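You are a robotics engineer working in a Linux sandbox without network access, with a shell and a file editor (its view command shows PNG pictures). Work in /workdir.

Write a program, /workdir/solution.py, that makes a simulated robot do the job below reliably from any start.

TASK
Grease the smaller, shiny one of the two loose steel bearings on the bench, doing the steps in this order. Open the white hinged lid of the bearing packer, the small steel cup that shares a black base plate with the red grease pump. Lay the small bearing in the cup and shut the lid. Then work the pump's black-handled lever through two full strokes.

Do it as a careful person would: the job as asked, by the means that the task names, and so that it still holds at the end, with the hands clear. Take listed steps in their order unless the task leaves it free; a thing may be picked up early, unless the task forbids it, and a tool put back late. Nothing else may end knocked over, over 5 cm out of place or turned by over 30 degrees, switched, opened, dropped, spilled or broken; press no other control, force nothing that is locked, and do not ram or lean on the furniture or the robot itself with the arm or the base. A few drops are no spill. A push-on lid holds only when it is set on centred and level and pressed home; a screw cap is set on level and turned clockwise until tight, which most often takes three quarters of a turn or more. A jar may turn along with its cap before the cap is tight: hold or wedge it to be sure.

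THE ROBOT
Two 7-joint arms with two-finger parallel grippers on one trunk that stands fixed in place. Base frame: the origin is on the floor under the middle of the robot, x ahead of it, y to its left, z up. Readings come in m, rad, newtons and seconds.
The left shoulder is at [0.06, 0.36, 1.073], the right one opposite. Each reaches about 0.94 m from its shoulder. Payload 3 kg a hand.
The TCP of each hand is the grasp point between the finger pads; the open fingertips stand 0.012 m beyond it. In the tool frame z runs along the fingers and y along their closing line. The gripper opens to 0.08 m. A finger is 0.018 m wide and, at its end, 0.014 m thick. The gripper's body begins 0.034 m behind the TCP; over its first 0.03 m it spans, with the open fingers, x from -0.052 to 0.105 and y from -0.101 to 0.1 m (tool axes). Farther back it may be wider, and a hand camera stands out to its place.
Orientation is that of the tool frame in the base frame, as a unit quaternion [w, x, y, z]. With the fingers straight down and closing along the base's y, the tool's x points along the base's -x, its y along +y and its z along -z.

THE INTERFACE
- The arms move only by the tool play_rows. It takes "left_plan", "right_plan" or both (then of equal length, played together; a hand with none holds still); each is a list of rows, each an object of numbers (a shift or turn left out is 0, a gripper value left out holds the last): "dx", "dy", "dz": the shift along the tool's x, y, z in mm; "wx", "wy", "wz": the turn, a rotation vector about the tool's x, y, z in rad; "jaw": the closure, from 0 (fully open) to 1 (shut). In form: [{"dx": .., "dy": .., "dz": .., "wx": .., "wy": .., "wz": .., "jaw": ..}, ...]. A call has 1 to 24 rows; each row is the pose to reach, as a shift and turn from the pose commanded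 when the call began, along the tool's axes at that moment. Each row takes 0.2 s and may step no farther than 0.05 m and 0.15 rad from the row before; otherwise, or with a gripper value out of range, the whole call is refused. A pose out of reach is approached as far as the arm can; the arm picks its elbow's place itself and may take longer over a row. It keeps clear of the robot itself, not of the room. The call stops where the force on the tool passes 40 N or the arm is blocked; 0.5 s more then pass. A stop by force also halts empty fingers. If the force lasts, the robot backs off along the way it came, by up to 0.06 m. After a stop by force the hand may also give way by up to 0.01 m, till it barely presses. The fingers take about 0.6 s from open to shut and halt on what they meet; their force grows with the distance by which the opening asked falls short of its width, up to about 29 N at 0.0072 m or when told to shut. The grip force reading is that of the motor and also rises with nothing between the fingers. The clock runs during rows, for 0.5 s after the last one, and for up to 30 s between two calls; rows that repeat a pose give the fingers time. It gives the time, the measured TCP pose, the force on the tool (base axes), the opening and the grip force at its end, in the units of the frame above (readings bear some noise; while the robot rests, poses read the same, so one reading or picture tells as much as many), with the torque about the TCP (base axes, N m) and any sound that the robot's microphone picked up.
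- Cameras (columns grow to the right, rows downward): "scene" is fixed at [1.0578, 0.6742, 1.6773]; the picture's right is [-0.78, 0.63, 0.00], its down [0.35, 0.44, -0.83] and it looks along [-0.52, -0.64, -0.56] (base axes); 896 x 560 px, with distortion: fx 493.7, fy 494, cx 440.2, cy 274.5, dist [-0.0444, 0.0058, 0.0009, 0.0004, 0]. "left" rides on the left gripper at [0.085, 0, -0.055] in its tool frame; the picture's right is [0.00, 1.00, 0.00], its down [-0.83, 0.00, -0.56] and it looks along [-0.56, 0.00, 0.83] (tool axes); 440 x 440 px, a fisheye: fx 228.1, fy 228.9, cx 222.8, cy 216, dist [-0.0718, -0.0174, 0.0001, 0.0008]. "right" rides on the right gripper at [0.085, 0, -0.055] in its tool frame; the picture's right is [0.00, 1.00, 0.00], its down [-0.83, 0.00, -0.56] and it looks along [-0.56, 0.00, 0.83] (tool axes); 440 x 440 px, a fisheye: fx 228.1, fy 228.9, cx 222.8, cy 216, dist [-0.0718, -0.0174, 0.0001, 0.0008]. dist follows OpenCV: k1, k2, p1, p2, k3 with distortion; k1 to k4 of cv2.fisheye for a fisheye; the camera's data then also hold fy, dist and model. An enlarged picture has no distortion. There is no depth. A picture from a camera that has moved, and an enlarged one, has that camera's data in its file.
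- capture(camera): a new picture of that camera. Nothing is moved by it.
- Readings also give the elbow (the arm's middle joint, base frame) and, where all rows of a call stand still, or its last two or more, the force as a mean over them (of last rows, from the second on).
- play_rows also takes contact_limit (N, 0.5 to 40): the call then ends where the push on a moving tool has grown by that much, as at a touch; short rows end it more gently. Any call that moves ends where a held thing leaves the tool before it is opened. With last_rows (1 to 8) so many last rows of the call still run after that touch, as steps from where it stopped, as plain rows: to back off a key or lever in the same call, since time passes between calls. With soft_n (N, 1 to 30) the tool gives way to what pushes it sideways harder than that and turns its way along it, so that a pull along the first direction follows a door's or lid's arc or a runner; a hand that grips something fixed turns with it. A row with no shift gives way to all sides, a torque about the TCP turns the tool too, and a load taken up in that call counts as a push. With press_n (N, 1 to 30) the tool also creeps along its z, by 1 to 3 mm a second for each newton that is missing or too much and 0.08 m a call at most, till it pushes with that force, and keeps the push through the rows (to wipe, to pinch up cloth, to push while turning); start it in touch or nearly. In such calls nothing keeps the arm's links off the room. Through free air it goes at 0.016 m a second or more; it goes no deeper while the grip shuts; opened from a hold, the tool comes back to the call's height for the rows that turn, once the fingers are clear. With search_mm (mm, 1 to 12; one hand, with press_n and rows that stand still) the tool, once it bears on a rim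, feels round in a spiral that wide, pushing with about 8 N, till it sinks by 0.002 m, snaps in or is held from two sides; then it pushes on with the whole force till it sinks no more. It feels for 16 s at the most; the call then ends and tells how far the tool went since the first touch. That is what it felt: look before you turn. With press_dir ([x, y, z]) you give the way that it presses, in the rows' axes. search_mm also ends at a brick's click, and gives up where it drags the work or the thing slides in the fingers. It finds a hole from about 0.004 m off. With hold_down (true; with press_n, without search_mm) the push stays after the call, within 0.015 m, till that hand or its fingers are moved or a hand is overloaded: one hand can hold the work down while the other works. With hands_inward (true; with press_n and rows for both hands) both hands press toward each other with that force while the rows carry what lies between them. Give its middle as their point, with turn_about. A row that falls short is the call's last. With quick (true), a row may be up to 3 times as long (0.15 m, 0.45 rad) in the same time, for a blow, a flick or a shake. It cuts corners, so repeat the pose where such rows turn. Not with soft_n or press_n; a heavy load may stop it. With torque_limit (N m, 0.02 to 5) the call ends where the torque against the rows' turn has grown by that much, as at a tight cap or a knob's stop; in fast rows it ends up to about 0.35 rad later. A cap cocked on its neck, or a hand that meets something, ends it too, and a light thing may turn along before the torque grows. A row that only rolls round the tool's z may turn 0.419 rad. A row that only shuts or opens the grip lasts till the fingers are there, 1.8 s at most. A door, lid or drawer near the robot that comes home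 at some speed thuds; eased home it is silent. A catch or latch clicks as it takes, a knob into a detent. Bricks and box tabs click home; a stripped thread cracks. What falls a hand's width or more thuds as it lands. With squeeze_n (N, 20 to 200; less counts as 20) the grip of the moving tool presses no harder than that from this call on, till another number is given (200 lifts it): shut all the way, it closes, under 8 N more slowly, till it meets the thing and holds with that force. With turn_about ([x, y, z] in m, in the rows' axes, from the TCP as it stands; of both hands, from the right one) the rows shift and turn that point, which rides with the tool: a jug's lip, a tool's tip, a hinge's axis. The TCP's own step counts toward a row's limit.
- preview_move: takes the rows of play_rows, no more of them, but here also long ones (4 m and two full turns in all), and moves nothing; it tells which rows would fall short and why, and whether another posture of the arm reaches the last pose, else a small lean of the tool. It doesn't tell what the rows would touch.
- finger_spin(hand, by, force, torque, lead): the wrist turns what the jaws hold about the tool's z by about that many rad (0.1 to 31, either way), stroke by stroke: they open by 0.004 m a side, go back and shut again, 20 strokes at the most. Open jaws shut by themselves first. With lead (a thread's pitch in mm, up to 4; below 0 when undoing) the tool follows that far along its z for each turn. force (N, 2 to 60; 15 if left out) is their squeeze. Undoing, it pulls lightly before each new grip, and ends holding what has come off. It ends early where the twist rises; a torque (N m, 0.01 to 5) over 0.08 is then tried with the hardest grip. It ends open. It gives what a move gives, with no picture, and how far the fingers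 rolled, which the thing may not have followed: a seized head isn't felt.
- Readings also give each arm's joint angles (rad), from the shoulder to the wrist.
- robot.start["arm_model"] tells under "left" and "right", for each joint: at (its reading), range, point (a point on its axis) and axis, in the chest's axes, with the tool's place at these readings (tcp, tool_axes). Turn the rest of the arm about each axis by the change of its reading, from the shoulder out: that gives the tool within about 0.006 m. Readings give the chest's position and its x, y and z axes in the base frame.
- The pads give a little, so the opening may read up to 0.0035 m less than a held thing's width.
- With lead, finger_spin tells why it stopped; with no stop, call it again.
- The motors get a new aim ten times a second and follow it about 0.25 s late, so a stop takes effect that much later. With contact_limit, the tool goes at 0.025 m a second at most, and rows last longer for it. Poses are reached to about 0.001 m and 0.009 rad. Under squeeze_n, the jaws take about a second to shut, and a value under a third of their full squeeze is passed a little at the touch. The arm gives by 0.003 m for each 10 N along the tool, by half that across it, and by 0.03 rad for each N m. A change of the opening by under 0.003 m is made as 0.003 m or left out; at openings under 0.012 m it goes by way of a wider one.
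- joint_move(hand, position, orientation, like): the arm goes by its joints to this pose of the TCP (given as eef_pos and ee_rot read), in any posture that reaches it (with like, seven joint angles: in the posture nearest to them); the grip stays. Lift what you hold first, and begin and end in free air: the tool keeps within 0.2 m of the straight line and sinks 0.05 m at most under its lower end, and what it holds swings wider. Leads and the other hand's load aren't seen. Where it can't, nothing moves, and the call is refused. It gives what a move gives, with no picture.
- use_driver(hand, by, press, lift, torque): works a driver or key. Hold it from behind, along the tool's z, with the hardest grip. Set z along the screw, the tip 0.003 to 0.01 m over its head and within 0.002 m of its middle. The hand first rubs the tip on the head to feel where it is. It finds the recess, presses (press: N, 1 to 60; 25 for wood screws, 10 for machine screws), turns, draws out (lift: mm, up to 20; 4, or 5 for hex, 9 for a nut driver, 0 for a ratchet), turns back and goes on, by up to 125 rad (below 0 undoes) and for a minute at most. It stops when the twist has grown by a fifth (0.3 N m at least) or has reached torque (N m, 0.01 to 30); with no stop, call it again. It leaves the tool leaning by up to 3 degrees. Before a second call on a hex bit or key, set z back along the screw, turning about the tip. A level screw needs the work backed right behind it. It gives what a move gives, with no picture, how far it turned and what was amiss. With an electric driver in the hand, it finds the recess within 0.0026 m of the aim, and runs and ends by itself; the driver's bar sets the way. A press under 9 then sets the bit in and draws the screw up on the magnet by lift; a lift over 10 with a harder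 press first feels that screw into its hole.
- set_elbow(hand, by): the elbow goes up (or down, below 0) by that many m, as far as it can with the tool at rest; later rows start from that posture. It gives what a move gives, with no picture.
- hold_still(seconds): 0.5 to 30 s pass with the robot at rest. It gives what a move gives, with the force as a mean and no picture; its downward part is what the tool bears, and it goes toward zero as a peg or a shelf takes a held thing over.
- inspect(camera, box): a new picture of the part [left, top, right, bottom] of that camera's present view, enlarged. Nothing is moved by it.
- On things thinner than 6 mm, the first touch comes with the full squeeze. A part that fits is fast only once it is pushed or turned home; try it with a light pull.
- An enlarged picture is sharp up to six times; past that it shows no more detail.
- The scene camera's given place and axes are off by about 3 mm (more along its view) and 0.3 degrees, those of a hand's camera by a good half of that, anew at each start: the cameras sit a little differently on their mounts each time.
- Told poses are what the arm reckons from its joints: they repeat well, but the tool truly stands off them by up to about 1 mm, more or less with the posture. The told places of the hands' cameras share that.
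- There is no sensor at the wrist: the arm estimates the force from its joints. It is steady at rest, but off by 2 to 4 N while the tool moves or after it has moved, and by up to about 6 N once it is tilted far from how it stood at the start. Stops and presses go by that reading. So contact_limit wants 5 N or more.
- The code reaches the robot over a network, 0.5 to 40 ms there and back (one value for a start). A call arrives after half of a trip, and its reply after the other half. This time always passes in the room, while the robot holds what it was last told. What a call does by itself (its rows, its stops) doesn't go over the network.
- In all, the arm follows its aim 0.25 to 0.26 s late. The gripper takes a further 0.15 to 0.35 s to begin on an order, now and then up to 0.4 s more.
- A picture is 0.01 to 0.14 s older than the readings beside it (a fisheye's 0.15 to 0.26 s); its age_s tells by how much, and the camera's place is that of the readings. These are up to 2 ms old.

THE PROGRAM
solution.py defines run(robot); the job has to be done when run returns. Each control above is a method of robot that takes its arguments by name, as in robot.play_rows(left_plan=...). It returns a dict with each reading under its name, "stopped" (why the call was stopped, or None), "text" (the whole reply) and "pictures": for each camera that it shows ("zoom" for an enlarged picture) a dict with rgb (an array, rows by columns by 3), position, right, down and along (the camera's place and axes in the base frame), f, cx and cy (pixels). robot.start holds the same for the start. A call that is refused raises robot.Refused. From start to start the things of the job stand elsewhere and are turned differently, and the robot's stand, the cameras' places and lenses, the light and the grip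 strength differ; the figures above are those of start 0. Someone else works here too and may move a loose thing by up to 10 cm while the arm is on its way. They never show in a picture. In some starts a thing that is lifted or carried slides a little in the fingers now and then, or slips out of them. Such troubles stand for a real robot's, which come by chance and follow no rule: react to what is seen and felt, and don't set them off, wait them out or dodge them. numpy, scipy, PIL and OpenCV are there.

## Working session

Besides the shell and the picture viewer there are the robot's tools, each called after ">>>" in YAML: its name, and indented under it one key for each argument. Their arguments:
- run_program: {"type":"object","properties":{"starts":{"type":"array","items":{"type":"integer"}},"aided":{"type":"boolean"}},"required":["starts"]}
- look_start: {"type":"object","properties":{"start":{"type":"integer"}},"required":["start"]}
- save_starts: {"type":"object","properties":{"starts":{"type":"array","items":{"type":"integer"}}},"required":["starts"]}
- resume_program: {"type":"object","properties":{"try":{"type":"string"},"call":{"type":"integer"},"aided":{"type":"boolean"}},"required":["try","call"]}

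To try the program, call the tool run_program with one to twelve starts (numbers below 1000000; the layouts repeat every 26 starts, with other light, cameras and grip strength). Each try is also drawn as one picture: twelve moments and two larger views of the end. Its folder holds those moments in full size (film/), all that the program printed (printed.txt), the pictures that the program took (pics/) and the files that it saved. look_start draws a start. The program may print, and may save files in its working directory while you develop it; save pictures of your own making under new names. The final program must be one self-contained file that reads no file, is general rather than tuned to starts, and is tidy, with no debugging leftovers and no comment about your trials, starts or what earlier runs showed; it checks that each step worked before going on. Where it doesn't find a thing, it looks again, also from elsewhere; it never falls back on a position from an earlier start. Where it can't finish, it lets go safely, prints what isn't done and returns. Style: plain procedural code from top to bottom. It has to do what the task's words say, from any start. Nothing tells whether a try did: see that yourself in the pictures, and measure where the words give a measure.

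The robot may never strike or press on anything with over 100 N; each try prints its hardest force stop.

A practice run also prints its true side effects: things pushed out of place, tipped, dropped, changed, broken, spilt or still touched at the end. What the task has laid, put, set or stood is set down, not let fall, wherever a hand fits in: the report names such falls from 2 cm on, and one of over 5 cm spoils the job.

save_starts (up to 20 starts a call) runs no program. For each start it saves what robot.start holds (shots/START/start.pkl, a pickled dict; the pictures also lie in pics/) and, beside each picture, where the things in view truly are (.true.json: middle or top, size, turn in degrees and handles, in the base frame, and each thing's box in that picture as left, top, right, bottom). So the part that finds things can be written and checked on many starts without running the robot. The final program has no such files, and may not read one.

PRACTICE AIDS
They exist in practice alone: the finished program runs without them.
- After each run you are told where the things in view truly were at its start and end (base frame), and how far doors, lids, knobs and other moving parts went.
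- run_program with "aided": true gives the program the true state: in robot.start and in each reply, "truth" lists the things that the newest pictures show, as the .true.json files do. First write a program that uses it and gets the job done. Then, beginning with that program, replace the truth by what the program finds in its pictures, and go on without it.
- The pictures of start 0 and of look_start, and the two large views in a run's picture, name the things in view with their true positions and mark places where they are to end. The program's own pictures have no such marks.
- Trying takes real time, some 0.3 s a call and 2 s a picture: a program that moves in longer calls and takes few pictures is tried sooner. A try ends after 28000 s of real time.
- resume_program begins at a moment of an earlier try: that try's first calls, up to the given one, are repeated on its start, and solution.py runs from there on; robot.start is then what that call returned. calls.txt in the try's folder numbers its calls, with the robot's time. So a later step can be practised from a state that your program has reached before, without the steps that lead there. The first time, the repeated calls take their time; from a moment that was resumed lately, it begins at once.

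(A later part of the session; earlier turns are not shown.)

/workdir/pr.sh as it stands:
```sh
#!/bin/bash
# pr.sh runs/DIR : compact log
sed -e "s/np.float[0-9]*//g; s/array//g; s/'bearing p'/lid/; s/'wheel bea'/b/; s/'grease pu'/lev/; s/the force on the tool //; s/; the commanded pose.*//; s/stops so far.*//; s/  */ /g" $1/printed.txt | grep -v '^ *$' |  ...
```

```bash
cd /workdir && python3 sm.py 022; ./pr.sh runs/022_start101; echo ------; ./pr.sh runs/022_start40
```

```text
022_start9 pk1.5,1.8,-1.3,-0.1,0.25 m=l37,l63,l79,l13,l53,l57,l29,l13,r86 lid=0.0,105.0,0.0 carry(l m17 l38 y30>-15) pickT finNone0.0 bearF carry(l m18 l-22 y60>150) finNone0.0 pickF carry(l m7 l-22 y270>150) pickT bearT stroT stroT Fmax 29#154 Fj 6 dj 0.12#82 b=0.748,0.074,0.957,0 #49 t=69.1 play l n=19 stopped in row 11 left hand: the held thing left the tool; the comm OK
022_start40 pk1.,0.3,-0.5,0.,0.26 m=l30,l63,l72,l13,l60,l13,r97 lid=0.0,105.0,0.0 carry(l m12 l30 y-15>-30) pickT bearT stroT stroT Fmax 32#89 Fj 6 dj 0.12#2 b=0.612,0.238,0.907,0 OK
022_start45 pk1.,-0.5,-0.3,-0.,0.27 m=l69,l63,l26,l13,l76,l69,l64,l13,r83 lid=0.0,105.0,0.0 carry(l m17 l38 y15>-15) pickT finNone0.0 bearF finNone0.0 carry(l m6 l38 y-15>-15) pickT bearT stroT stroT Fmax 28#134 Fj 3 dj 0.08#2 b=0.801,0.07,0.957,0 OK
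022_start48 pk0.8,0.8,-1.,-0.1,0.26 m=l76,l63,l48,l13,l72,l101,l13,r91 lid=0.0,105.0,0.0 carry(l m17 l38 y0>-15) pickT finNone0.0 bearF carry(l m18 l-22 y90>150) pickT bearT stroT stroT Fmax 27#119 Fj 3 dj 0.05#90 b=0.798,0.024,0.957,0 OK
022_start50 pk1.7,0.,-0.5,0.1,0.26 m=l33,l63,l82,l13,l54,l32,l24,l13,r81 lid=0.0,103.5,0.0 carry(l m17 l38 y-15>-15) finNone0.0 pickF carry(l m17 l38 y-15>-15) pickT finNone0.0 bearF carry(l m6 l38 y-15>-15) pickT bearT stroT stroT Fmax 29#140 Fj 2 dj 0.09#39 b=0.802,0.07,0.957,0 OK
022_start56 pk0.8,-0.5,-0.3,-0.1,0.26 m=l52,l63,l79,l13,l40,l70,l60,l13,r86 lid=0.0,105.0,0.0 carry(l m-0 l-15 y270>150) pickT finNone0.0 bearF carry(l m19 l-22 y90>150) finNone0.0 pickF carry(l m19 l-22 y120>150) pickT bearT stroT stroT Fmax 20#138 Fj 7 dj 0.19#126 b=0.747,0.073,0.957,0 OK
022_start82 pk1.,0.3,-1.5,0.,0.27 m=l41,l63,l73,l13,l21,l34,l13,r86 lid=0.0,105.0,0.0 carry(l m-1 l-22 y-90>150) pickT finNone0.0 bearF carry(l m3 l45 y75>-15) pickT bearT stroT stroT Fmax 22#134 Fj 5 dj 0.19#43 b=0.751,0.069,0.957,0 OK
022_start101 pk0.5,-1.,-1.3,0.1,0.26 m=r65,r44,r62,r17,r100,r101,r16,r35 lid=0.0,102.0,0.0 carry(r m12 l30 y300>-45) pickT finNone0.0 bearF carry(r m11 l30 y300>-45) pickT bearT stroT stroT Fmax 27#116 Fj 4 dj 0.09#6 b=0.687,-0.518,0.98,180 #126 t=182.6 play r n=4 stopped in row 3 right hand: the force on the tool passed its limi OK
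find_packer [0.5s]: (('err mm/deg', ([-6. , -4. , -0. , 1.2])), (0.84))
fit_packer [0.2s]: (([ 0.679 , -0.519 , 0.905 , -0.7836]), ('err mm/deg', ([-7. , -3. , 5. , 0.1])), (0.31))
choose_path [0.0s]: ('right', 50, ([ 0.21, 0.27, -0.06, 1.79, -0.91, 0.78, -1.63]), (0.065))
 #1 t=1.7 play r n=1 p=[-0.3353 -0.2207 0.5745] F=[0.0, 0.0, 0.0] w=0.08 g=0.0 
 #2 t=4.4 join r dj=0.01 p=[-0.0809 0.2 0.2015] F=[-0.1, -2.0, -0.5] w=0.08 g=0.1 
 #4 capture right {lid: -0.0, b: ([0.771, -0.377, 0.907], 0), lev: -0.0}
mount_error [0.0s]: (([ 0.6, -0.8, -1.4]), 0.59, 'told', ([ 84.5, -0.1, -55. ]), 0.08)
look [0.0s]: [ 85.1 -0.8 -56.4]
choose_path [0.1s]: ('right', 48, ([ 0.05, 0.1 , -0.17, 2.02, -0.5 , 0.66, -2.14]), (0.044))
 #5 t=6.3 play r n=1 p=[-0.0812 0.2001 0.2012] F=[-0.1, -1.7, -1.6] w=0.08 g=0.0 
 #6 t=8.5 join r dj=0.09 p=[-0.027 0.051 0.19 ] F=[-0.8, -1.1, 1.1] w=0.08 g=0.0 
 #8 capture right {lid: -0.0, b: ([0.771, -0.377, 0.907], 0), lev: -0.0}
look [0.0s]: [ 85. -1. -56.3]
choose_path [0.1s]: ('right', 52, ([ 0.14, -0.08, -0.08, 2.42, -1.63, 0.71, -0.99]), (0.062))
 #9 t=11.1 play r n=1 p=[-0.0264 0.0503 0.19 ] F=[0.3, -0.2, -0.1] w=0.08 g=0.0 
 #10 t=13.4 join r dj=0.06 p=[-0.135 0.0401 0.1387] F=[-0.5, -0.8, -2.6] w=0.08 g=0.0 
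 #12 capture right {lid: -0.0, b: ([0.771, -0.377, 0.907], 0), lev: -0.0}
look [0.0s]: [ 85. -0.7 -56.8]
fit_packer [0.2s]: (([ 0.6865, -0.517 , 0.8987, -0.7836]), ('err mm/deg', ([ 0.5, -1. , -1.3, 0.1])), (0.26))
lid_angle [0.5s]: 0.0
survey [2.4s]: right
choose_path [0.8s]: ('right', 20, ([ 0.07, 0.12, -0.2 , 2.08, -0.3 , 0.82, -2.28]), (0.017))
 #13 t=17.5 play r n=1 p=[-0.1389 0.0333 0.145 ] F=[0.6, 0.8, -2.8] w=0.0519 g=0.0 
 #14 t=18.5 join r dj=0.00 p=[-0.1397 0.0317 0.2283] F=[-0.7, 0.2, -3.6] w=0.0519 g=0.2 
 #15 t=21.0 join r dj=0.06 p=[-0.0651 0.006 0.1286] F=[-0.6, -1.1, 1.0] w=0.0519 g=0.1 
 #16 t=23.5 play r n=3 p=[-0.0527 0.001 0.0806] F=[0.4, -0.3, -0.9] w=0.0519 g=0.1 
 #17 t=25.6 play r n=1 p=[-0.0524 0.0003 0.0807] F=[0.3, 0.4, 1.3] w=0.0304 g=17.3 
 #18 t=30.9 play r n=24 p=[0.0627 0.0005 0.1689] F=[-1.9, 0.2, 3.1] w=0.0312 g=19.9 
 #19 t=31.9 play r n=2 p=[0.0648 0.0003 0.1683] F=[-0.5, 1.4, 4.1] w=0.0308 g=19.1 
 #20 t=32.8 play r n=2 p=[0.0663 0.0004 0.168 ] F=[-0.3, 1.0, 4.0] w=0.0308 g=19.7 
 #21 t=33.7 play r n=2 p=[0.0684 0.0004 0.1676] F=[-0.3, -0.8, 5.9] w=0.0308 g=19.5 
 #22 t=34.6 play r n=2 p=[0.0701 0.0004 0.1671] F=[-0.2, -0.3, 5.0] w=0.0308 g=18.9 
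 #23 t=35.5 play r n=2 p=[0.0718 0.0003 0.1665] F=[0.5, 0.3, 4.1] w=0.0308 g=19.2 
 #24 t=36.4 play r n=2 p=[0.0723 0.0003 0.1664] F=[-2.7, 2.4, 4.6] w=0.0308 g=19.3 
 #25 t=37.3 play r n=2 p=[0.0723 0.0003 0.1664] F=[-8.1, 6.3, 4.7] w=0.0308 g=19.6 
 #26 t=38.7 play r n=1 p=[0.0723 0.0001 0.1664] F=[0.4, -0.6, 0.0] w=0.0519 g=0.0 
 #27 t=40.4 play r n=6 p=[0.0598 0.007 0.2204] F=[1.3, -0.7, 0.4] w=0.0519 g=0.1 
 #29 capture right {lid: 105.0, b: ([0.771, -0.377, 0.907], 0), lev: -0.0}
look [0.0s]: [ 85.1 -0.7 -56.3]
lid_angle [0.1s]: 102.0
 #31 capture scene {lid: 105.0, b: ([0.771, -0.377, 0.907], 0), lev: -0.0}
look [0.1s]: 
 #33 capture left {lid: 105.0, b: ([0.771, -0.377, 0.907], 0), lev: -0.0}
mount_error [0.1s]: (([-2.6, -0.1, 2.4]), 0.44, 'told', ([ 86.6, 0.2, -56. ]), 0.08)
look [0.1s]: [ 84. 0.1 -53.6]
 #35 capture right {lid: 105.0, b: ([0.771, -0.377, 0.907], 0), lev: -0.0}
look [0.0s]: [ 85.1 -0.7 -56.3]
find_bearing [0.5s]: ((([ 0.764 , -0.382 , 0.9127]), 'err mm', ([-7. , -5. , -1.3])), 0.44)
choose_path [0.1s]: ('right', 48, ([ 0.16, 0.23, -0.11, 1.78, -0.5 , 0.83, -2.01]), (0.1))
 #36 t=46.4 play r n=1 p=[0.06 0.0068 0.2202] F=[1.6, -0.4, 0.6] w=0.08 g=0.1 
 #37 t=48.6 join r dj=0.05 p=[-0.0657 0.1494 0.2137] F=[1.7, -1.5, -1.1] w=0.08 g=0.0 
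 #39 capture right {lid: 105.0, b: ([0.771, -0.377, 0.907], 0), lev: -0.0}
look [0.0s]: [ 84.8 -0.8 -56.5]
find_bearing [0.0s]: ((([ 0.7725, -0.377 , 0.9127]), 'err mm', ([ 1.5, 0. , -1.3])), 0.48)
plan_carry [1.7s]: ('right', 'margin', (0.012), 'lean', 30, 'yaws', [300, -45], 'mid', ([-0.0189, 0.0799, 0.1034]), 'bearing', ([-0.0379, 0.1599, 0.014 ]))
 #40 t=53.4 play r n=1 p=[-0.0667 0.1504 0.214 ] F=[0.8, -1.5, -0.7] w=0.0722 g=0.0 
 #41 t=55.4 join r dj=0.01 p=[-0.0382 0.1598 0.0924] F=[1.1, 0.5, -0.5] w=0.0722 g=0.0 
 #43 capture right {lid: 105.0, b: ([0.771, -0.377, 0.907], 0), lev: -0.0}
look [0.0s]: [ 84.9 -0.3 -55.8]
find_bearing [0.0s]: ((([ 0.7715, -0.378 , 0.9127]), 'err mm', ([ 0.5, -1. , -1.3])), 0.48)
fit_bearing [0.1s]: ((([ 0.7712, -0.3773, 0.9133]), 'err mm', ([ 0.1, -0.3, -0.7])), 'moved', ([-0.3, 0.7, 0.5]), 'tilt', ([ 0.02, -0.05]), 0.41)
 #44 t=59.6 play r n=13 p=[-0.038 0.1587 0.0431] F=[0.9, -1.2, -0.2] w=0.0722 g=0.0 
 #46 capture right {lid: 105.0, b: ([0.771, -0.377, 0.907], 0), lev: -0.0}
look [0.0s]: [ 85.2 -0.2 -56.2]
find_bearing [0.0s]: ((([ 0.77 , -0.378 , 0.9127]), 'err mm', ([-1. , -1. , -1.3])), 0.37)
fit_bearing [0.1s]: ((([ 0.771 , -0.377 , 0.9127]), 'err mm', ([ 0. , 0. , -1.3])), 'moved', ([ 1. , 1. , -0.1]), 'tilt', ([ 0.01, -0.01]), 0.4)
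 #47 t=62.7 play r n=7 p=[-0.0384 0.1568 0.018 ] F=[2.4, 0.1, 0.1] w=0.0722 g=0.0 
 #48 t=64.5 play r n=1 p=[-0.0389 0.157 0.0181] F=[0.5, 0.7, -0.4] w=0.0468 g=43.0 
pick_bearing [0.3s]: True
 #49 t=67.6 play r n=13 p=[-0.0099 0.0405 0.1084] F=[1.3, 0.6, -1.4] w=0.0468 g=43.0 
DROPPING at 10 [-0.0095 0.04 0.1086]
 #50 t=68.5 play r n=1 p=[-0.01 0.0405 0.1088] F=[0.9, -0.6, -1.0] w=0.0597 g=0.0 
 #51 t=70.0 play r n=1 p=[-0.0095 0.0402 0.1086] F=[1.0, -0.9, -1.4] w=0.0 g=33.4 
 #52 t=71.9 play r n=2 p=[-0.0095 0.0398 0.1437] F=[0.9, 0.2, -0.3] w=0.0 g=33.3 
 #54 capture right 
look [0.0s]: [ 85.1 -0.3 -56.2]
find_bearing [0.0s]: (None, 0.0)
bearing_in_cup [0.0s]: False
 #56 capture scene 
look [0.0s]: 
 #58 capture left 
look [0.0s]: [ 84. 0.1 -53.6]
 #60 capture right 
look [0.0s]: [ 85.1 -0.3 -56.2]
find_bearing [0.5s]: ((([ 0.787 , -0.404 , 0.9127]), 'err mm', ([-8. , -5. , -2.3])), 0.43)
choose_path [0.1s]: ('right', 48, ([ 0.13, 0.3 , -0.11, 1.69, -0.47, 0.83, -2.07]), (0.101))
 #61 t=78.1 play r n=1 p=[-0.0093 0.0398 0.1438] F=[0.9, 0.2, -0.3] w=0.0796 g=0.0 
 #62 t=79.9 join r dj=0.02 p=[-0.0346 0.1512 0.2143] F=[0.6, -0.2, 0.1] w=0.0796 g=0.0 
 #64 capture right 
look [0.0s]: [ 84.8 -0.8 -56.3]
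find_bearing [0.0s]: ((([ 0.7955, -0.399 , 0.9127]), 'err mm', ([ 0.5, 0. , -2.3])), 0.49)
plan_carry [1.9s]: ('right', 'margin', (0.011), 'lean', 30, 'yaws', [300, -45], 'mid', ([-0.003 , 0.0803, 0.1034]), 'bearing', ([-0.0061, 0.1605, 0.014 ]))
 #65 t=84.4 play r n=1 p=[-0.0346 0.151 0.2138] F=[0.7, -0.2, -0.9] w=0.0718 g=0.1 
 #66 t=86.4 join r dj=0.01 p=[-0.006 0.1607 0.093 ] F=[1.2, -0.3, 1.0] w=0.0718 g=0.0 
 #68 capture right 
look [0.0s]: [ 85.4 -0.2 -56.1]
find_bearing [0.0s]: ((([ 0.7945, -0.3995, 0.9127]), 'err mm', ([-0.5, -0.5, -2.3])), 0.51)
fit_bearing [0.0s]: ((([ 0.7943, -0.3993, 0.913 ]), 'err mm', ([-0.7, -0.3, -2. ])), 'moved', ([-0.2, 0.2, 0.3]), 'tilt', ([-0.02, -0.01]), 0.42)
 #69 t=90.6 play r n=13 p=[-0.0066 0.1593 0.0427] F=[0.7, -0.3, 0.5] w=0.0718 g=0.0 
 #71 capture right 
look [0.0s]: [ 85.4 -0.1 -55.9]
find_bearing [0.0s]: ((([ 0.7935, -0.4 , 0.9127]), 'err mm', ([-1.5, -1. , -2.3])), 0.41)
fit_bearing [0.0s]: ((([ 0.7939, -0.3988, 0.9123]), 'err mm', ([-1.1, 0.2, -2.7])), 'moved', ([ 0.3, 1.2, -0.4]), 'tilt', ([ 0.01, -0. ]), 0.42)
 #72 t=93.6 play r n=7 p=[-0.0069 0.1589 0.018 ] F=[0.8, -1.2, -0.3] w=0.0718 g=0.0 
 #73 t=95.4 play r n=1 p=[-0.0069 0.1588 0.0176] F=[1.1, -0.9, -0.3] w=0.0472 g=43.1 
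pick_bearing [0.2s]: True
 #74 t=99.3 play r n=16 p=[0. 0.0001 0.1139] F=[1.0, -0.5, -0.5] w=0.0472 g=43.2 
 #76 capture right {lid: 105.0, b: ([0.687, -0.516, 1.003], 180), lev: -0.0}
look [0.0s]: [ 85.1 -0.4 -55.9]
fit_bearing [0.1s]: ((([ 0.6861, -0.5152, 1.0072]), 'err mm', ([-0.9, 0.8, -2.8])), 'moved', ([-0.4, 1.8, -1.6]), 'tilt', ([0.03, 0.03]), 0.3)
 #77 t=101.2 play r n=1 p=[ 0.0016 -0.0009 0.1136] F=[0.6, 0.7, -2.3] w=0.0472 g=42.9 
 #78 t=104.1 play r n=12 p=[ 0.0014 -0.0013 0.091 ] F=[1.1, -1.2, -1.1] w=0.0472 g=43.1 
 #80 capture right {lid: 105.0, b: ([0.687, -0.518, 0.98], 180), lev: -0.0}
look [0.0s]: [ 85.2 -0.7 -56.2]
fit_bearing [0.1s]: ((([ 0.6865, -0.518 , 0.9867]), 'err mm', ([-0.5, -0. , -0.3])), 'moved', ([-0.4, 0.8, 0.9]), 'tilt', ([ 0. , -0.01]), 0.24)
 #81 t=105.9 play r n=1 p=[ 0.0006 -0.0001 0.0907] F=[-0.8, 0.3, -2.0] w=0.0472 g=42.6 
 #82 t=107.6 play r n=6 p=[ 0.0013 -0. 0.0803] F=[0.5, -0.8, -1.5] w=0.0472 g=43.1 
 #83 t=108.7 play r n=1 p=[ 0.0013 -0. 0.0803] F=[1.8, -0.8, -0.4] w=0.0562 g=0.0 
 #84 t=110.0 play r n=4 p=[ 0.0001 -0.0004 0.114 ] F=[0.8, -0.7, 0.2] w=0.0562 g=0.1 
 #86 capture right 
look [0.0s]: [ 85.1 -0.4 -56.1]
find_bearing [0.0s]: ((([ 0.6855, -0.516 , 0.9627]), 'err mm', ([ -2.5, 1. , -14.3])), 0.3)
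fit_bearing [0.0s]: ((([ 0.6865, -0.5162, 0.9606]), 'err mm', ([ -1.5, 0.8, -16.4])), 'moved', ([ 1. , -0.2, -2.1]), 'tilt', ([0.05, 0.03]), 0.31)
bearing_in_cup [0.1s]: True
choose_path [0.8s]: ('right', 20, ([-0.09, 0.36, -0.17, 1.54, -0.19, 1.08, -2.51]), (0.016))
 #87 t=113.2 play r n=1 p=[ 0.0001 -0.0003 0.1142] F=[0.8, -0.1, 0.5] w=0.0519 g=0.0 
 #88 t=115.0 join r dj=0.00 p=[0.0011 0.0018 0.2092] F=[-0.8, -0.1, -0.8] w=0.0519 g=0.0 
 #89 t=118.0 join r dj=0.03 p=[ 0.0463 -0.0034 0.3151] F=[1.4, 0.9, -0.6] w=0.0519 g=0.0 
 #90 t=119.7 join r dj=0.04 p=[0.0569 0.0056 0.2124] F=[1.3, 0.1, 0.8] w=0.0519 g=0.1 
 #91 t=122.3 play r n=3 p=[ 0.0699 -0.0003 0.1653] F=[1.6, 0.6, 0.6] w=0.0519 g=0.0 
 #92 t=124.2 play r n=1 p=[0.0699 0.0003 0.1652] F=[2.5, 3.0, 0.3] w=0.0312 g=16.3 
 #93 t=129.6 play r n=24 p=[-0.0515 0.0009 0.0891] F=[3.5, -1.6, 2.0] w=0.0304 g=17.1 
 #94 t=130.5 play r n=2 p=[-0.0515 0.0007 0.0868] F=[4.9, 0.0, 1.7] w=0.03 g=17.6 
 #95 t=131.4 play r n=2 p=[-0.0516 0.0007 0.0858] F=[4.4, -0.9, 1.5] w=0.03 g=16.9 
 #96 t=132.3 play r n=2 p=[-0.0516 0.0007 0.0858] F=[5.5, -2.9, 5.6] w=0.03 g=17.6 
 #97 t=133.2 play r n=2 p=[-0.0516 0.0007 0.0858] F=[4.3, -3.1, 9.3] w=0.03 g=17.6 
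 #98 t=135.9 play r n=1 p=[-0.0516 0.0007 0.0858] F=[0.4, -1.3, 0.6] w=0.0523 g=0.2 
 #99 t=137.9 play r n=7 p=[-0.0678 0.0067 0.1376] F=[0.7, -1.1, 0.9] w=0.0523 g=0.0 
 #101 capture right 
look [0.0s]: [ 85. -0.6 -56.2]
lid_angle [0.1s]: 0.0
choose_path [0.2s]: ('right', 3, ([ 0.22, -0.4 , -0.44, 2.03, -0.21, 1.41, -2.52]), (0.035))
 #102 t=140.3 play r n=1 p=[-0.0677 0.0066 0.1381] F=[1.2, -0.5, 1.7] w=0.0601 g=0.2 
 #103 t=141.7 join r dj=0.01 p=[-0.0791 -0.0046 0.3133] F=[1.2, -1.3, -0.6] w=0.0601 g=0.1 
 #104 t=143.9 join r dj=0.00 p=[-0.1534 -0.1532 0.3967] F=[0.2, -0.5, -0.6] w=0.0601 g=0.1 
 #105 t=144.9 join r dj=0.02 p=[-0.1373 -0.1296 0.3403] F=[0.0, -0.6, 0.6] w=0.0601 g=0.1 
 #106 t=149.2 play r n=15 p=[-0.1324 -0.1306 0.2814] F=[0.8, 0.8, 2.2] w=0.0601 g=0.1 
 #107 t=150.7 play r n=1 p=[-0.1323 -0.13 0.2809] F=[1.3, 0.3, 1.3] w=0.0203 g=43.6 
 #108 t=154.4 play r n=16 p=[-0.1486 -0.1297 0.2083] F=[0.6, -2.6, 18.8] w=0.0203 g=42.4 
 #109 t=155.7 play r n=4 p=[-0.1488 -0.1295 0.2062] F=[-0.9, -1.7, 19.2] w=0.0203 g=42.7 
 #110 t=157.0 play r n=4 p=[-0.149 -0.1297 0.2028] F=[0.1, -3.8, 17.0] w=0.0203 g=42.5 
 #111 t=158.3 play r n=4 p=[-0.1487 -0.1297 0.2008] F=[-0.1, -3.1, 19.7] w=0.0203 g=43.3 
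 #112 t=159.7 play r n=4 p=[-0.1488 -0.1296 0.1986] F=[0.4, -1.1, 21.0] w=0.0203 g=43.0 
 #113 t=161.0 play r n=4 p=[-0.1484 -0.1296 0.1964] F=[-2.8, 0.8, 19.6] w=0.0203 g=42.8 
 #114 t=162.3 play r n=4 p=[-0.1484 -0.1296 0.1935] F=[-2.5, -3.4, 19.3] w=0.0203 g=43.5 heard: thud
 #115 t=163.6 play r n=4 p=[-0.1481 -0.1298 0.1908] F=[-2.1, -1.6, 20.3] w=0.0203 g=42.5 
 #116 t=164.9 play r n=4 p=[-0.1481 -0.1296 0.19 ] F=[-3.2, -2.6, 26.6] w=0.0203 g=43.5 
 #117 t=168.6 play r n=16 p=[-0.133 -0.1299 0.2805] F=[-1.2, 3.3, 1.0] w=0.0203 g=43.5 
stroke [0.1s]: True
 #118 t=172.3 play r n=16 p=[-0.1494 -0.1298 0.2075] F=[-2.0, -1.3, 17.4] w=0.0203 g=43.1 
 #119 t=173.7 play r n=4 p=[-0.1492 -0.1297 0.2051] F=[-1.8, -2.4, 17.3] w=0.0203 g=42.5 
 #120 t=175.0 play r n=4 p=[-0.1492 -0.1296 0.2024] F=[-0.7, -0.9, 18.7] w=0.0203 g=43.5 
 #121 t=176.3 play r n=4 p=[-0.149 -0.1296 0.1999] F=[-1.6, -1.8, 19.0] w=0.0203 g=43.1 
 #122 t=177.6 play r n=4 p=[-0.1491 -0.1298 0.1976] F=[-2.9, -3.3, 18.1] w=0.0203 g=43.2 
 #123 t=178.9 play r n=4 p=[-0.1489 -0.1298 0.1954] F=[-2.7, -1.8, 17.8] w=0.0203 g=43.5 
 #124 t=180.2 play r n=4 p=[-0.1487 -0.1296 0.1922] F=[-1.8, -0.6, 22.2] w=0.0203 g=43.3 heard: thud
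 #125 t=181.6 play r n=4 p=[-0.1486 -0.1297 0.1906] F=[-3.6, -0.4, 18.5] w=0.0203 g=43.3 
 #126 t=182.6 play r n=4 p=[-0.1492 -0.1297 0.1953] F=[-2.9, -1.9, 13.9] w=0.0203 g=42.9 stopped in row 3 (right hand): passed its limit at 40 N (the readings are from after the stop)
 #127 t=186.3 play r n=16 p=[-0.1331 -0.1295 0.2803] F=[0.5, -0.7, 8.7] w=0.0203 g=42.9 
stroke [0.1s]: True
 #128 t=187.8 play r n=1 p=[-0.133 -0.1296 0.2804] F=[0.2, 0.1, 1.1] w=0.0601 g=0.0 
 #129 t=189.8 play r n=7 p=[-0.1407 -0.1299 0.3359] F=[0.1, -0.9, 1.1] w=0.0601 g=0.0 
The bearing is greased.
 #130 t=193.7 join r dj=0.02 p=[-0.3398 -0.2271 0.5809] F=[1.8, 0.4, 1.2] w=0.0601 g=0.1 
------
find_packer [0.5s]: (('err mm/deg', ([-2. , 0. , -0. , 2.3])), (0.84))
fit_packer [0.2s]: (([0.7485, 0.119 , 0.9025, 0. ]), ('err mm/deg', ([-1.5, -1. , 2.5, 0. ])), (0.3))
choose_path [0.0s]: ('left', 49, ([-0.17, -0.1 , 0.24, 2.35, -0.08, 0.24, -3. ]), (0.03))
 #1 t=1.7 play l n=1 p=[-0.4674 0.065 0.583 ] F=[-0.2, 0.4, 0.5] w=0.0801 g=0.0 
 #2 t=7.3 join l dj=0.12 p=[-0.0942 0.1996 0.2041] F=[-2.0, -1.0, 1.1] w=0.0801 g=0.1 
 #4 capture left {lid: -0.0, b: ([0.612, 0.238, 0.907], 0), lev: -0.0}
mount_error [0.0s]: (([ 3.6, 0.6, -1.6]), 0.55, 'told', ([ 84.8, -0.3, -55.9]), 0.0801)
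look [0.1s]: [ 88.4 0.3 -57.6]
choose_path [0.1s]: ('left', 48, ([ 0.12, 0.21, 0.18, 1.92, -0.36, 0.54, -2.59]), (0.063))
 #5 t=9.1 play l n=1 p=[-0.0943 0.1996 0.2044] F=[-2.1, -1.0, 1.3] w=0.0801 g=0.0 
 #6 t=10.1 join l dj=0.02 p=[-0.1059 0.1995 0.2927] F=[0.3, -2.5, -2.5] w=0.0801 g=0.1 
 #7 t=11.6 join l dj=0.00 p=[-0.0258 0.0501 0.1897] F=[-0.9, -0.9, 1.0] w=0.0801 g=0.0 
 #9 capture left {lid: -0.0, b: ([0.612, 0.238, 0.907], 0), lev: -0.0}
look [0.0s]: [ 88.5 0.3 -57.3]
choose_path [0.0s]: ('left', 63, ([ 0.44, 0. , -0.03, 2.32, -1.75, 0.58, -0.98]), (0.072))
 #10 t=13.4 play l n=1 p=[-0.0261 0.0499 0.1896] F=[-2.3, -1.5, -0.1] w=0.0801 g=0.1 
 #11 t=16.3 join l dj=0.10 p=[-0.1351 0.0412 0.1391] F=[0.0, -0.4, -0.9] w=0.0801 g=0.0 
 #13 capture left {lid: -0.0, b: ([0.612, 0.238, 0.907], 0), lev: -0.0}
look [0.0s]: [ 88.9 0. -57.5]
fit_packer [0.2s]: (([0.751 , 0.1203, 0.8995, 0. ]), ('err mm/deg', ([ 1. , 0.3, -0.5, 0. ])), (0.26))
lid_angle [0.3s]: 0.0
survey [2.2s]: left
choose_path [0.8s]: ('left', 48, ([-0.21, 0.24, 0.58, 2.11, -1.2 , 0.35, -1.78]), (0.013))
 #14 t=19.9 play l n=1 p=[-0.1374 0.0401 0.142 ] F=[-0.1, -0.9, -0.5] w=0.0521 g=0.1 
 #15 t=20.9 join l dj=0.01 p=[-0.1392 0.0395 0.2314] F=[-1.0, -4.1, -4.1] w=0.0521 g=0.0 
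 #16 t=22.7 join l dj=0.03 p=[-0.0853 0. 0.1184] F=[-1.8, -2.1, -1.4] w=0.0521 g=0.0 
 #17 t=25.2 play l n=3 p=[-0.0541 -0.0001 0.0798] F=[-2.4, -1.7, -0.7] w=0.0521 g=0.2 
 #18 t=27.3 play l n=1 p=[-0.0541 -0.0002 0.0798] F=[-1.5, -2.4, -0.4] w=0.03 g=17.7 
 #19 t=32.6 play l n=24 p=[ 0.0611 -0.0003 0.1649] F=[-4.8, -1.5, -3.9] w=0.03 g=18.8 
 #20 t=33.5 play l n=2 p=[ 0.0626 -0.0001 0.1645] F=[-3.5, -2.3, -4.6] w=0.03 g=19.2 
 #21 t=34.4 play l n=2 p=[ 0.0646 -0.0002 0.1641] F=[-4.7, -3.8, -6.0] w=0.03 g=18.7 
 #22 t=35.3 play l n=2 p=[ 0.0661 -0.0002 0.1635] F=[-2.4, -3.0, -3.9] w=0.03 g=18.3 
 #23 t=36.2 play l n=2 p=[0.0677 0. 0.1631] F=[-4.5, -3.2, -3.5] w=0.03 g=18.4 
 #24 t=37.2 play l n=2 p=[0.0677 0. 0.1631] F=[-10.0, -1.2, -1.8] w=0.03 g=18.7 
 #25 t=38.1 play l n=2 p=[0.0678 0. 0.1631] F=[-18.7, 0.8, -2.4] w=0.03 g=18.5 
 #26 t=40.0 play l n=1 p=[0.0678 0. 0.1633] F=[-0.3, -2.2, 0.4] w=0.0518 g=0.1 
 #27 t=41.9 play l n=7 p=[ 0.0339 -0.0002 0.2083] F=[0.4, -1.5, -0.5] w=0.0518 g=0.1 
 #29 capture left {lid: 105.0, b: ([0.612, 0.238, 0.907], 0), lev: -0.0}
look [0.0s]: [ 88.4 0.1 -57.9]
lid_angle [0.1s]: 105.0
 #31 capture scene {lid: 105.0, b: ([0.612, 0.238, 0.907], 0), lev: -0.0}
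look [0.0s]: 
 #33 capture left {lid: 105.0, b: ([0.612, 0.238, 0.907], 0), lev: -0.0}
look [0.0s]: [ 88.4 0.2 -57.9]
 #35 capture right {lid: 105.0, b: ([0.612, 0.238, 0.907], 0), lev: -0.0}
mount_error [0.0s]: (([ 0.6, -1.2, 2.9]), 0.39, 'told', ([ 85.2, 0.5, -54.7]), 0.0801)
look [0.1s]: [ 85.8 -0.8 -51.8]
find_bearing [0.4s]: ((([0.61 , 0.2353, 0.9135]), 'err mm', ([-2. , -2.7, -0.5])), 0.43)
choose_path [0.0s]: ('left', 48, ([-0.14, -0.28, 0.39, 2.43, -0.05, 0.46, -2.85]), (0.06))
 #36 t=47.8 play l n=1 p=[ 0.034 -0.0002 0.2082] F=[-0.4, -1.2, -0.2] w=0.0798 g=0.1 
 #37 t=49.5 join l dj=0.01 p=[ 0.0219 -0.0032 0.3053] F=[-1.3, -2.3, -2.0] w=0.0798 g=0.0 
 #38 t=52.2 join l dj=0.02 p=[-0.1668 0.1153 0.2137] F=[0.3, -0.7, -2.1] w=0.0798 g=0.0 
 #40 capture left {lid: 105.0, b: ([0.612, 0.238, 0.907], 0), lev: -0.0}
look [0.0s]: [ 88.3 0.2 -57.3]
find_bearing [0.0s]: ((([0.6125, 0.2388, 0.9135]), 'err mm', ([ 0.5, 0.8, -0.5])), 0.46)
plan_carry [1.8s]: ('left', 'margin', (0.012), 'lean', 30, 'yaws', [-15, -30], 'mid', ([-0.0692, 0.0593, 0.1034]), 'bearing', ([-0.1385, 0.1185, 0.014 ]))
 #41 t=56.7 play l n=1 p=[-0.1668 0.1152 0.2136] F=[0.3, -0.9, -2.5] w=0.072 g=0.1 
 #42 t=58.8 join l dj=0.06 p=[-0.1388 0.118 0.0928] F=[-0.9, -1.9, 0.1] w=0.072 g=0.1 
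 #44 capture left {lid: 105.0, b: ([0.612, 0.238, 0.907], 0), lev: -0.0}
look [0.0s]: [ 88.4 0.3 -57.6]
find_bearing [0.0s]: ((([0.612 , 0.2388, 0.9135]), 'err mm', ([ 0. , 0.8, -0.5])), 0.53)
fit_bearing [0.0s]: ((([0.6117, 0.2384, 0.9138]), 'err mm', ([-0.3, 0.4, -0.2])), 'moved', ([-0.3, -0.3, 0.3]), 'tilt', ([ 0.04, -0. ]), 0.46)
 #45 t=63.0 play l n=13 p=[-0.1392 0.1183 0.043 ] F=[0.1, 0.1, -1.9] w=0.072 g=0.1 
 #47 capture left {lid: 105.0, b: ([0.612, 0.238, 0.907], 0), lev: -0.0}
look [0.0s]: [ 88.4 0.3 -57.6]
find_bearing [0.0s]: ((([0.612 , 0.2388, 0.9135]), 'err mm', ([ 0. , 0.8, -0.5])), 0.41)
fit_bearing [0.0s]: ((([0.6115, 0.2384, 0.9134]), 'err mm', ([-0.5, 0.4, -0.6])), 'moved', ([-0.5, -0.4, -0.1]), 'tilt', ([ 0.01, -0.01]), 0.43)
 #48 t=66.0 play l n=7 p=[-0.1391 0.119 0.018 ] F=[-0.8, -0.6, -0.2] w=0.072 g=0.0 
 #49 t=67.6 play l n=1 p=[-0.1391 0.1189 0.018 ] F=[-0.8, -0.6, -0.2] w=0.0473 g=36.4 
pick_bearing [0.2s]: True
 #50 t=71.1 play l n=15 p=[-0.0116 0.0097 0.1125] F=[-0.1, -0.8, -1.8] w=0.0473 g=35.6 
DROPPING at 12 [-0.0115 0.0099 0.1121]
 #51 t=72.0 play l n=1 p=[-0.012 0.0099 0.1124] F=[0.6, -0.8, -1.0] w=0.0605 g=0.1 
 #52 t=73.7 play l n=1 p=[-0.012 0.0099 0.1123] F=[0.4, -0.9, -1.1] w=0.0 g=26.1 
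 #53 t=75.7 play l n=2 p=[-0.0122 0.0101 0.147 ] F=[0.1, -0.1, -0.4] w=0.0 g=25.2 
 #55 capture left 
look [0.0s]: [ 88.4 0.6 -57.8]
find_bearing [0.0s]: ((([0.752 , 0.1218, 0.9635]), 'err mm', ([-2. , 2.8, -2.5])), 0.33)
fit_bearing [0.1s]: ((([0.7518, 0.1223, 0.9627]), 'err mm', ([-2.2, 3.3, -3.2])), 'moved', ([-0.2, 0.5, -0.8]), 'tilt', ([0. , 0.01]), 0.27)
bearing_in_cup [0.1s]: True
choose_path [1.0s]: ('left', 45, ([ 0.24, 0.41, 0.11, 1.65, -0.5 , 0.51, -2.46]), (0.013))
 #56 t=79.1 play l n=1 p=[-0.0121 0.0101 0.1469] F=[-0.1, -0.1, -0.5] w=0.0521 g=0.1 
 #57 t=80.8 join l dj=0.02 p=[-0.0161 0.0103 0.2503] F=[0.1, -2.4, -2.5] w=0.0521 g=0.1 
 #58 t=83.5 join l dj=0.03 p=[0.026 0.003 0.3176] F=[-2.0, -1.1, 0.6] w=0.0521 g=0.1 
 #59 t=84.4 join l dj=0.02 p=[0.0376 0. 0.2045] F=[-1.6, -2.5, -0.9] w=0.0521 g=0.1 
 #60 t=87.0 play l n=3 p=[0.0683 0.0006 0.1646] F=[-0.3, -2.7, -0.3] w=0.0521 g=0.0 
 #61 t=89.1 play l n=1 p=[ 0.0685 -0.0003 0.1644] F=[-2.2, -1.1, 0.3] w=0.03 g=18.3 
 #62 t=94.4 play l n=24 p=[-0.0529 0.0001 0.0877] F=[1.2, -4.7, 1.7] w=0.03 g=19.1 
 #63 t=95.3 play l n=2 p=[-0.0533 -0.0002 0.0862] F=[3.0, -4.1, 2.4] w=0.03 g=18.7 
 #64 t=96.2 play l n=2 p=[-0.0534 -0.0001 0.0842] F=[-0.8, -0.4, 0.7] w=0.03 g=18.4 
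 #65 t=97.1 play l n=2 p=[-0.0536 0. 0.0828] F=[0.1, -1.5, 1.8] w=0.03 g=18.6 
 #66 t=98.0 play l n=2 p=[-0.0537 -0.0002 0.0807] F=[0.2, -2.2, 1.7] w=0.03 g=18.5 heard: thud
 #67 t=99.0 play l n=2 p=[-0.0537 -0.0002 0.0807] F=[0.3, -1.8, 4.2] w=0.03 g=19.1 
 #68 t=99.9 play l n=2 p=[-0.0537 -0.0002 0.0807] F=[-0.5, -1.6, 7.6] w=0.03 g=18.7 
 #69 t=100.8 play l n=2 p=[-0.0537 -0.0002 0.0807] F=[-0.7, -1.1, 10.7] w=0.03 g=18.8 
 #70 t=102.3 play l n=1 p=[-0.0537 -0.0002 0.0805] F=[-0.3, -2.0, -0.4] w=0.0518 g=0.0 
 #71 t=104.2 play l n=7 p=[-0.0903 0.001 0.1218] F=[-0.5, -1.5, -0.3] w=0.0518 g=0.1 
 #73 capture left 
look [0.0s]: [ 88.8 -0. -57.6]
lid_angle [0.2s]: 0.0
choose_path [0.1s]: ('right', 6, ([ 0.58, 0.29, 0. , 1.27, -0.05, 1.51, 0.58]), (0.097))
 #74 t=110.5 join l dj=0.01 p=[-0.4699 0.0637 0.5861] F=[-0.7, -0.3, 2.6] w=0.0518 g=0.0 
 #75 t=111.7 play r n=1 p=[-0.4284 -0.2145 0.5582] F=[1.2, 0.5, 0.9] w=0.0599 g=0.1 
 #76 t=113.3 join r dj=0.05 p=[-0.1376 -0.1301 0.3405] F=[1.1, 0.8, 0.3] w=0.0599 g=0.1 
 #77 t=116.8 play r n=15 p=[-0.1324 -0.1298 0.2806] F=[1.5, -1.4, -0.3] w=0.0599 g=0.1 
 #78 t=118.0 play r n=1 p=[-0.1324 -0.1299 0.281 ] F=[1.2, -1.6, 0.2] w=0.0202 g=36.3 
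 #79 t=121.7 play r n=16 p=[-0.1487 -0.1297 0.2103] F=[2.4, -3.4, 19.3] w=0.0202 g=35.9 
 #80 t=123.0 play r n=4 p=[-0.1489 -0.13 0.2081] F=[2.7, -1.9, 20.3] w=0.0202 g=36.4 
 #81 t=124.3 play r n=4 p=[-0.1488 -0.1299 0.206 ] F=[3.4, -2.2, 20.4] w=0.0202 g=36.4 
 #82 t=125.6 play r n=4 p=[-0.1488 -0.1301 0.2034] F=[5.4, -3.1, 19.4] w=0.0202 g=36.5 
 #83 t=127.0 play r n=4 p=[-0.1487 -0.1299 0.2007] F=[4.4, -3.0, 20.2] w=0.0202 g=36.4 
 #84 t=128.3 play r n=4 p=[-0.1486 -0.1301 0.1983] F=[1.9, -2.8, 20.9] w=0.0202 g=35.9 
 #85 t=129.7 play r n=4 p=[-0.1485 -0.1298 0.196 ] F=[1.6, -2.9, 21.3] w=0.0202 g=36.1 
 #86 t=131.0 play r n=4 p=[-0.1485 -0.13 0.1938] F=[1.7, -3.3, 22.2] w=0.0202 g=35.4 heard: thud
 #87 t=132.3 play r n=4 p=[-0.1482 -0.13 0.1916] F=[-0.3, -5.6, 22.9] w=0.0202 g=35.6 
 #88 t=133.6 play r n=4 p=[-0.1481 -0.1298 0.1896] F=[-2.1, -6.8, 24.7] w=0.0202 g=36.4 
 #89 t=134.9 play r n=4 p=[-0.148 -0.1298 0.1897] F=[1.4, -6.0, 31.9] w=0.0202 g=35.9 
 #90 t=138.8 play r n=17 p=[-0.1329 -0.13 0.2806] F=[-3.4, -0.1, 0.5] w=0.0202 g=35.5 
stroke [0.1s]: True
 #91 t=142.5 play r n=16 p=[-0.1489 -0.1299 0.2098] F=[0.8, -3.1, 20.4] w=0.0202 g=36.0 
 #92 t=143.8 play r n=4 p=[-0.1491 -0.1299 0.2079] F=[1.4, -3.3, 19.9] w=0.0202 g=36.0 
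 #93 t=145.1 play r n=4 p=[-0.1492 -0.13 0.2058] F=[0.3, -1.9, 20.8] w=0.0202 g=36.0 
 #94 t=146.4 play r n=4 p=[-0.1491 -0.1298 0.2034] F=[1.1, -2.4, 20.0] w=0.0202 g=36.0 
 #95 t=147.8 play r n=4 p=[-0.149 -0.1298 0.2008] F=[0.2, -2.4, 21.2] w=0.0202 g=36.1 
 #96 t=149.1 play r n=4 p=[-0.1489 -0.1298 0.1982] F=[-1.3, -5.1, 20.8] w=0.0202 g=35.8 
 #97 t=150.4 play r n=4 p=[-0.149 -0.13 0.1958] F=[-4.9, -3.9, 23.6] w=0.0202 g=35.6 
 #98 t=151.7 play r n=4 p=[-0.1487 -0.13 0.1936] F=[-4.4, -5.5, 23.0] w=0.0202 g=35.5 heard: thud
 #99 t=153.0 play r n=4 p=[-0.1485 -0.1299 0.191 ] F=[-3.9, -4.9, 22.8] w=0.0202 g=36.5 
 #100 t=154.3 play r n=4 p=[-0.1483 -0.1299 0.1895] F=[-2.1, -5.6, 23.2] w=0.0202 g=35.9 
 #101 t=155.6 play r n=4 p=[-0.1482 -0.1299 0.1895] F=[-2.1, -5.3, 31.8] w=0.0202 g=36.4 
 #102 t=159.5 play r n=17 p=[-0.1332 -0.1299 0.2805] F=[-4.2, -0.8, 0.8] w=0.0202 g=36.3 
stroke [0.1s]: True
 #103 t=161.1 play r n=1 p=[-0.1332 -0.1299 0.2805] F=[1.2, -0.6, 0.9] w=0.0602 g=0.1 
 #104 t=163.0 play r n=7 p=[-0.136 -0.13 0.3417] F=[0.7, -0.7, -0.2] w=0.0602 g=0.0 
The bearing is greased.
 #105 t=165.4 join r dj=0.08 p=[-0.4277 -0.214 0.5575] F=[-0.1, 0.1, 0.8] w=0.0602 g=0.0 
```

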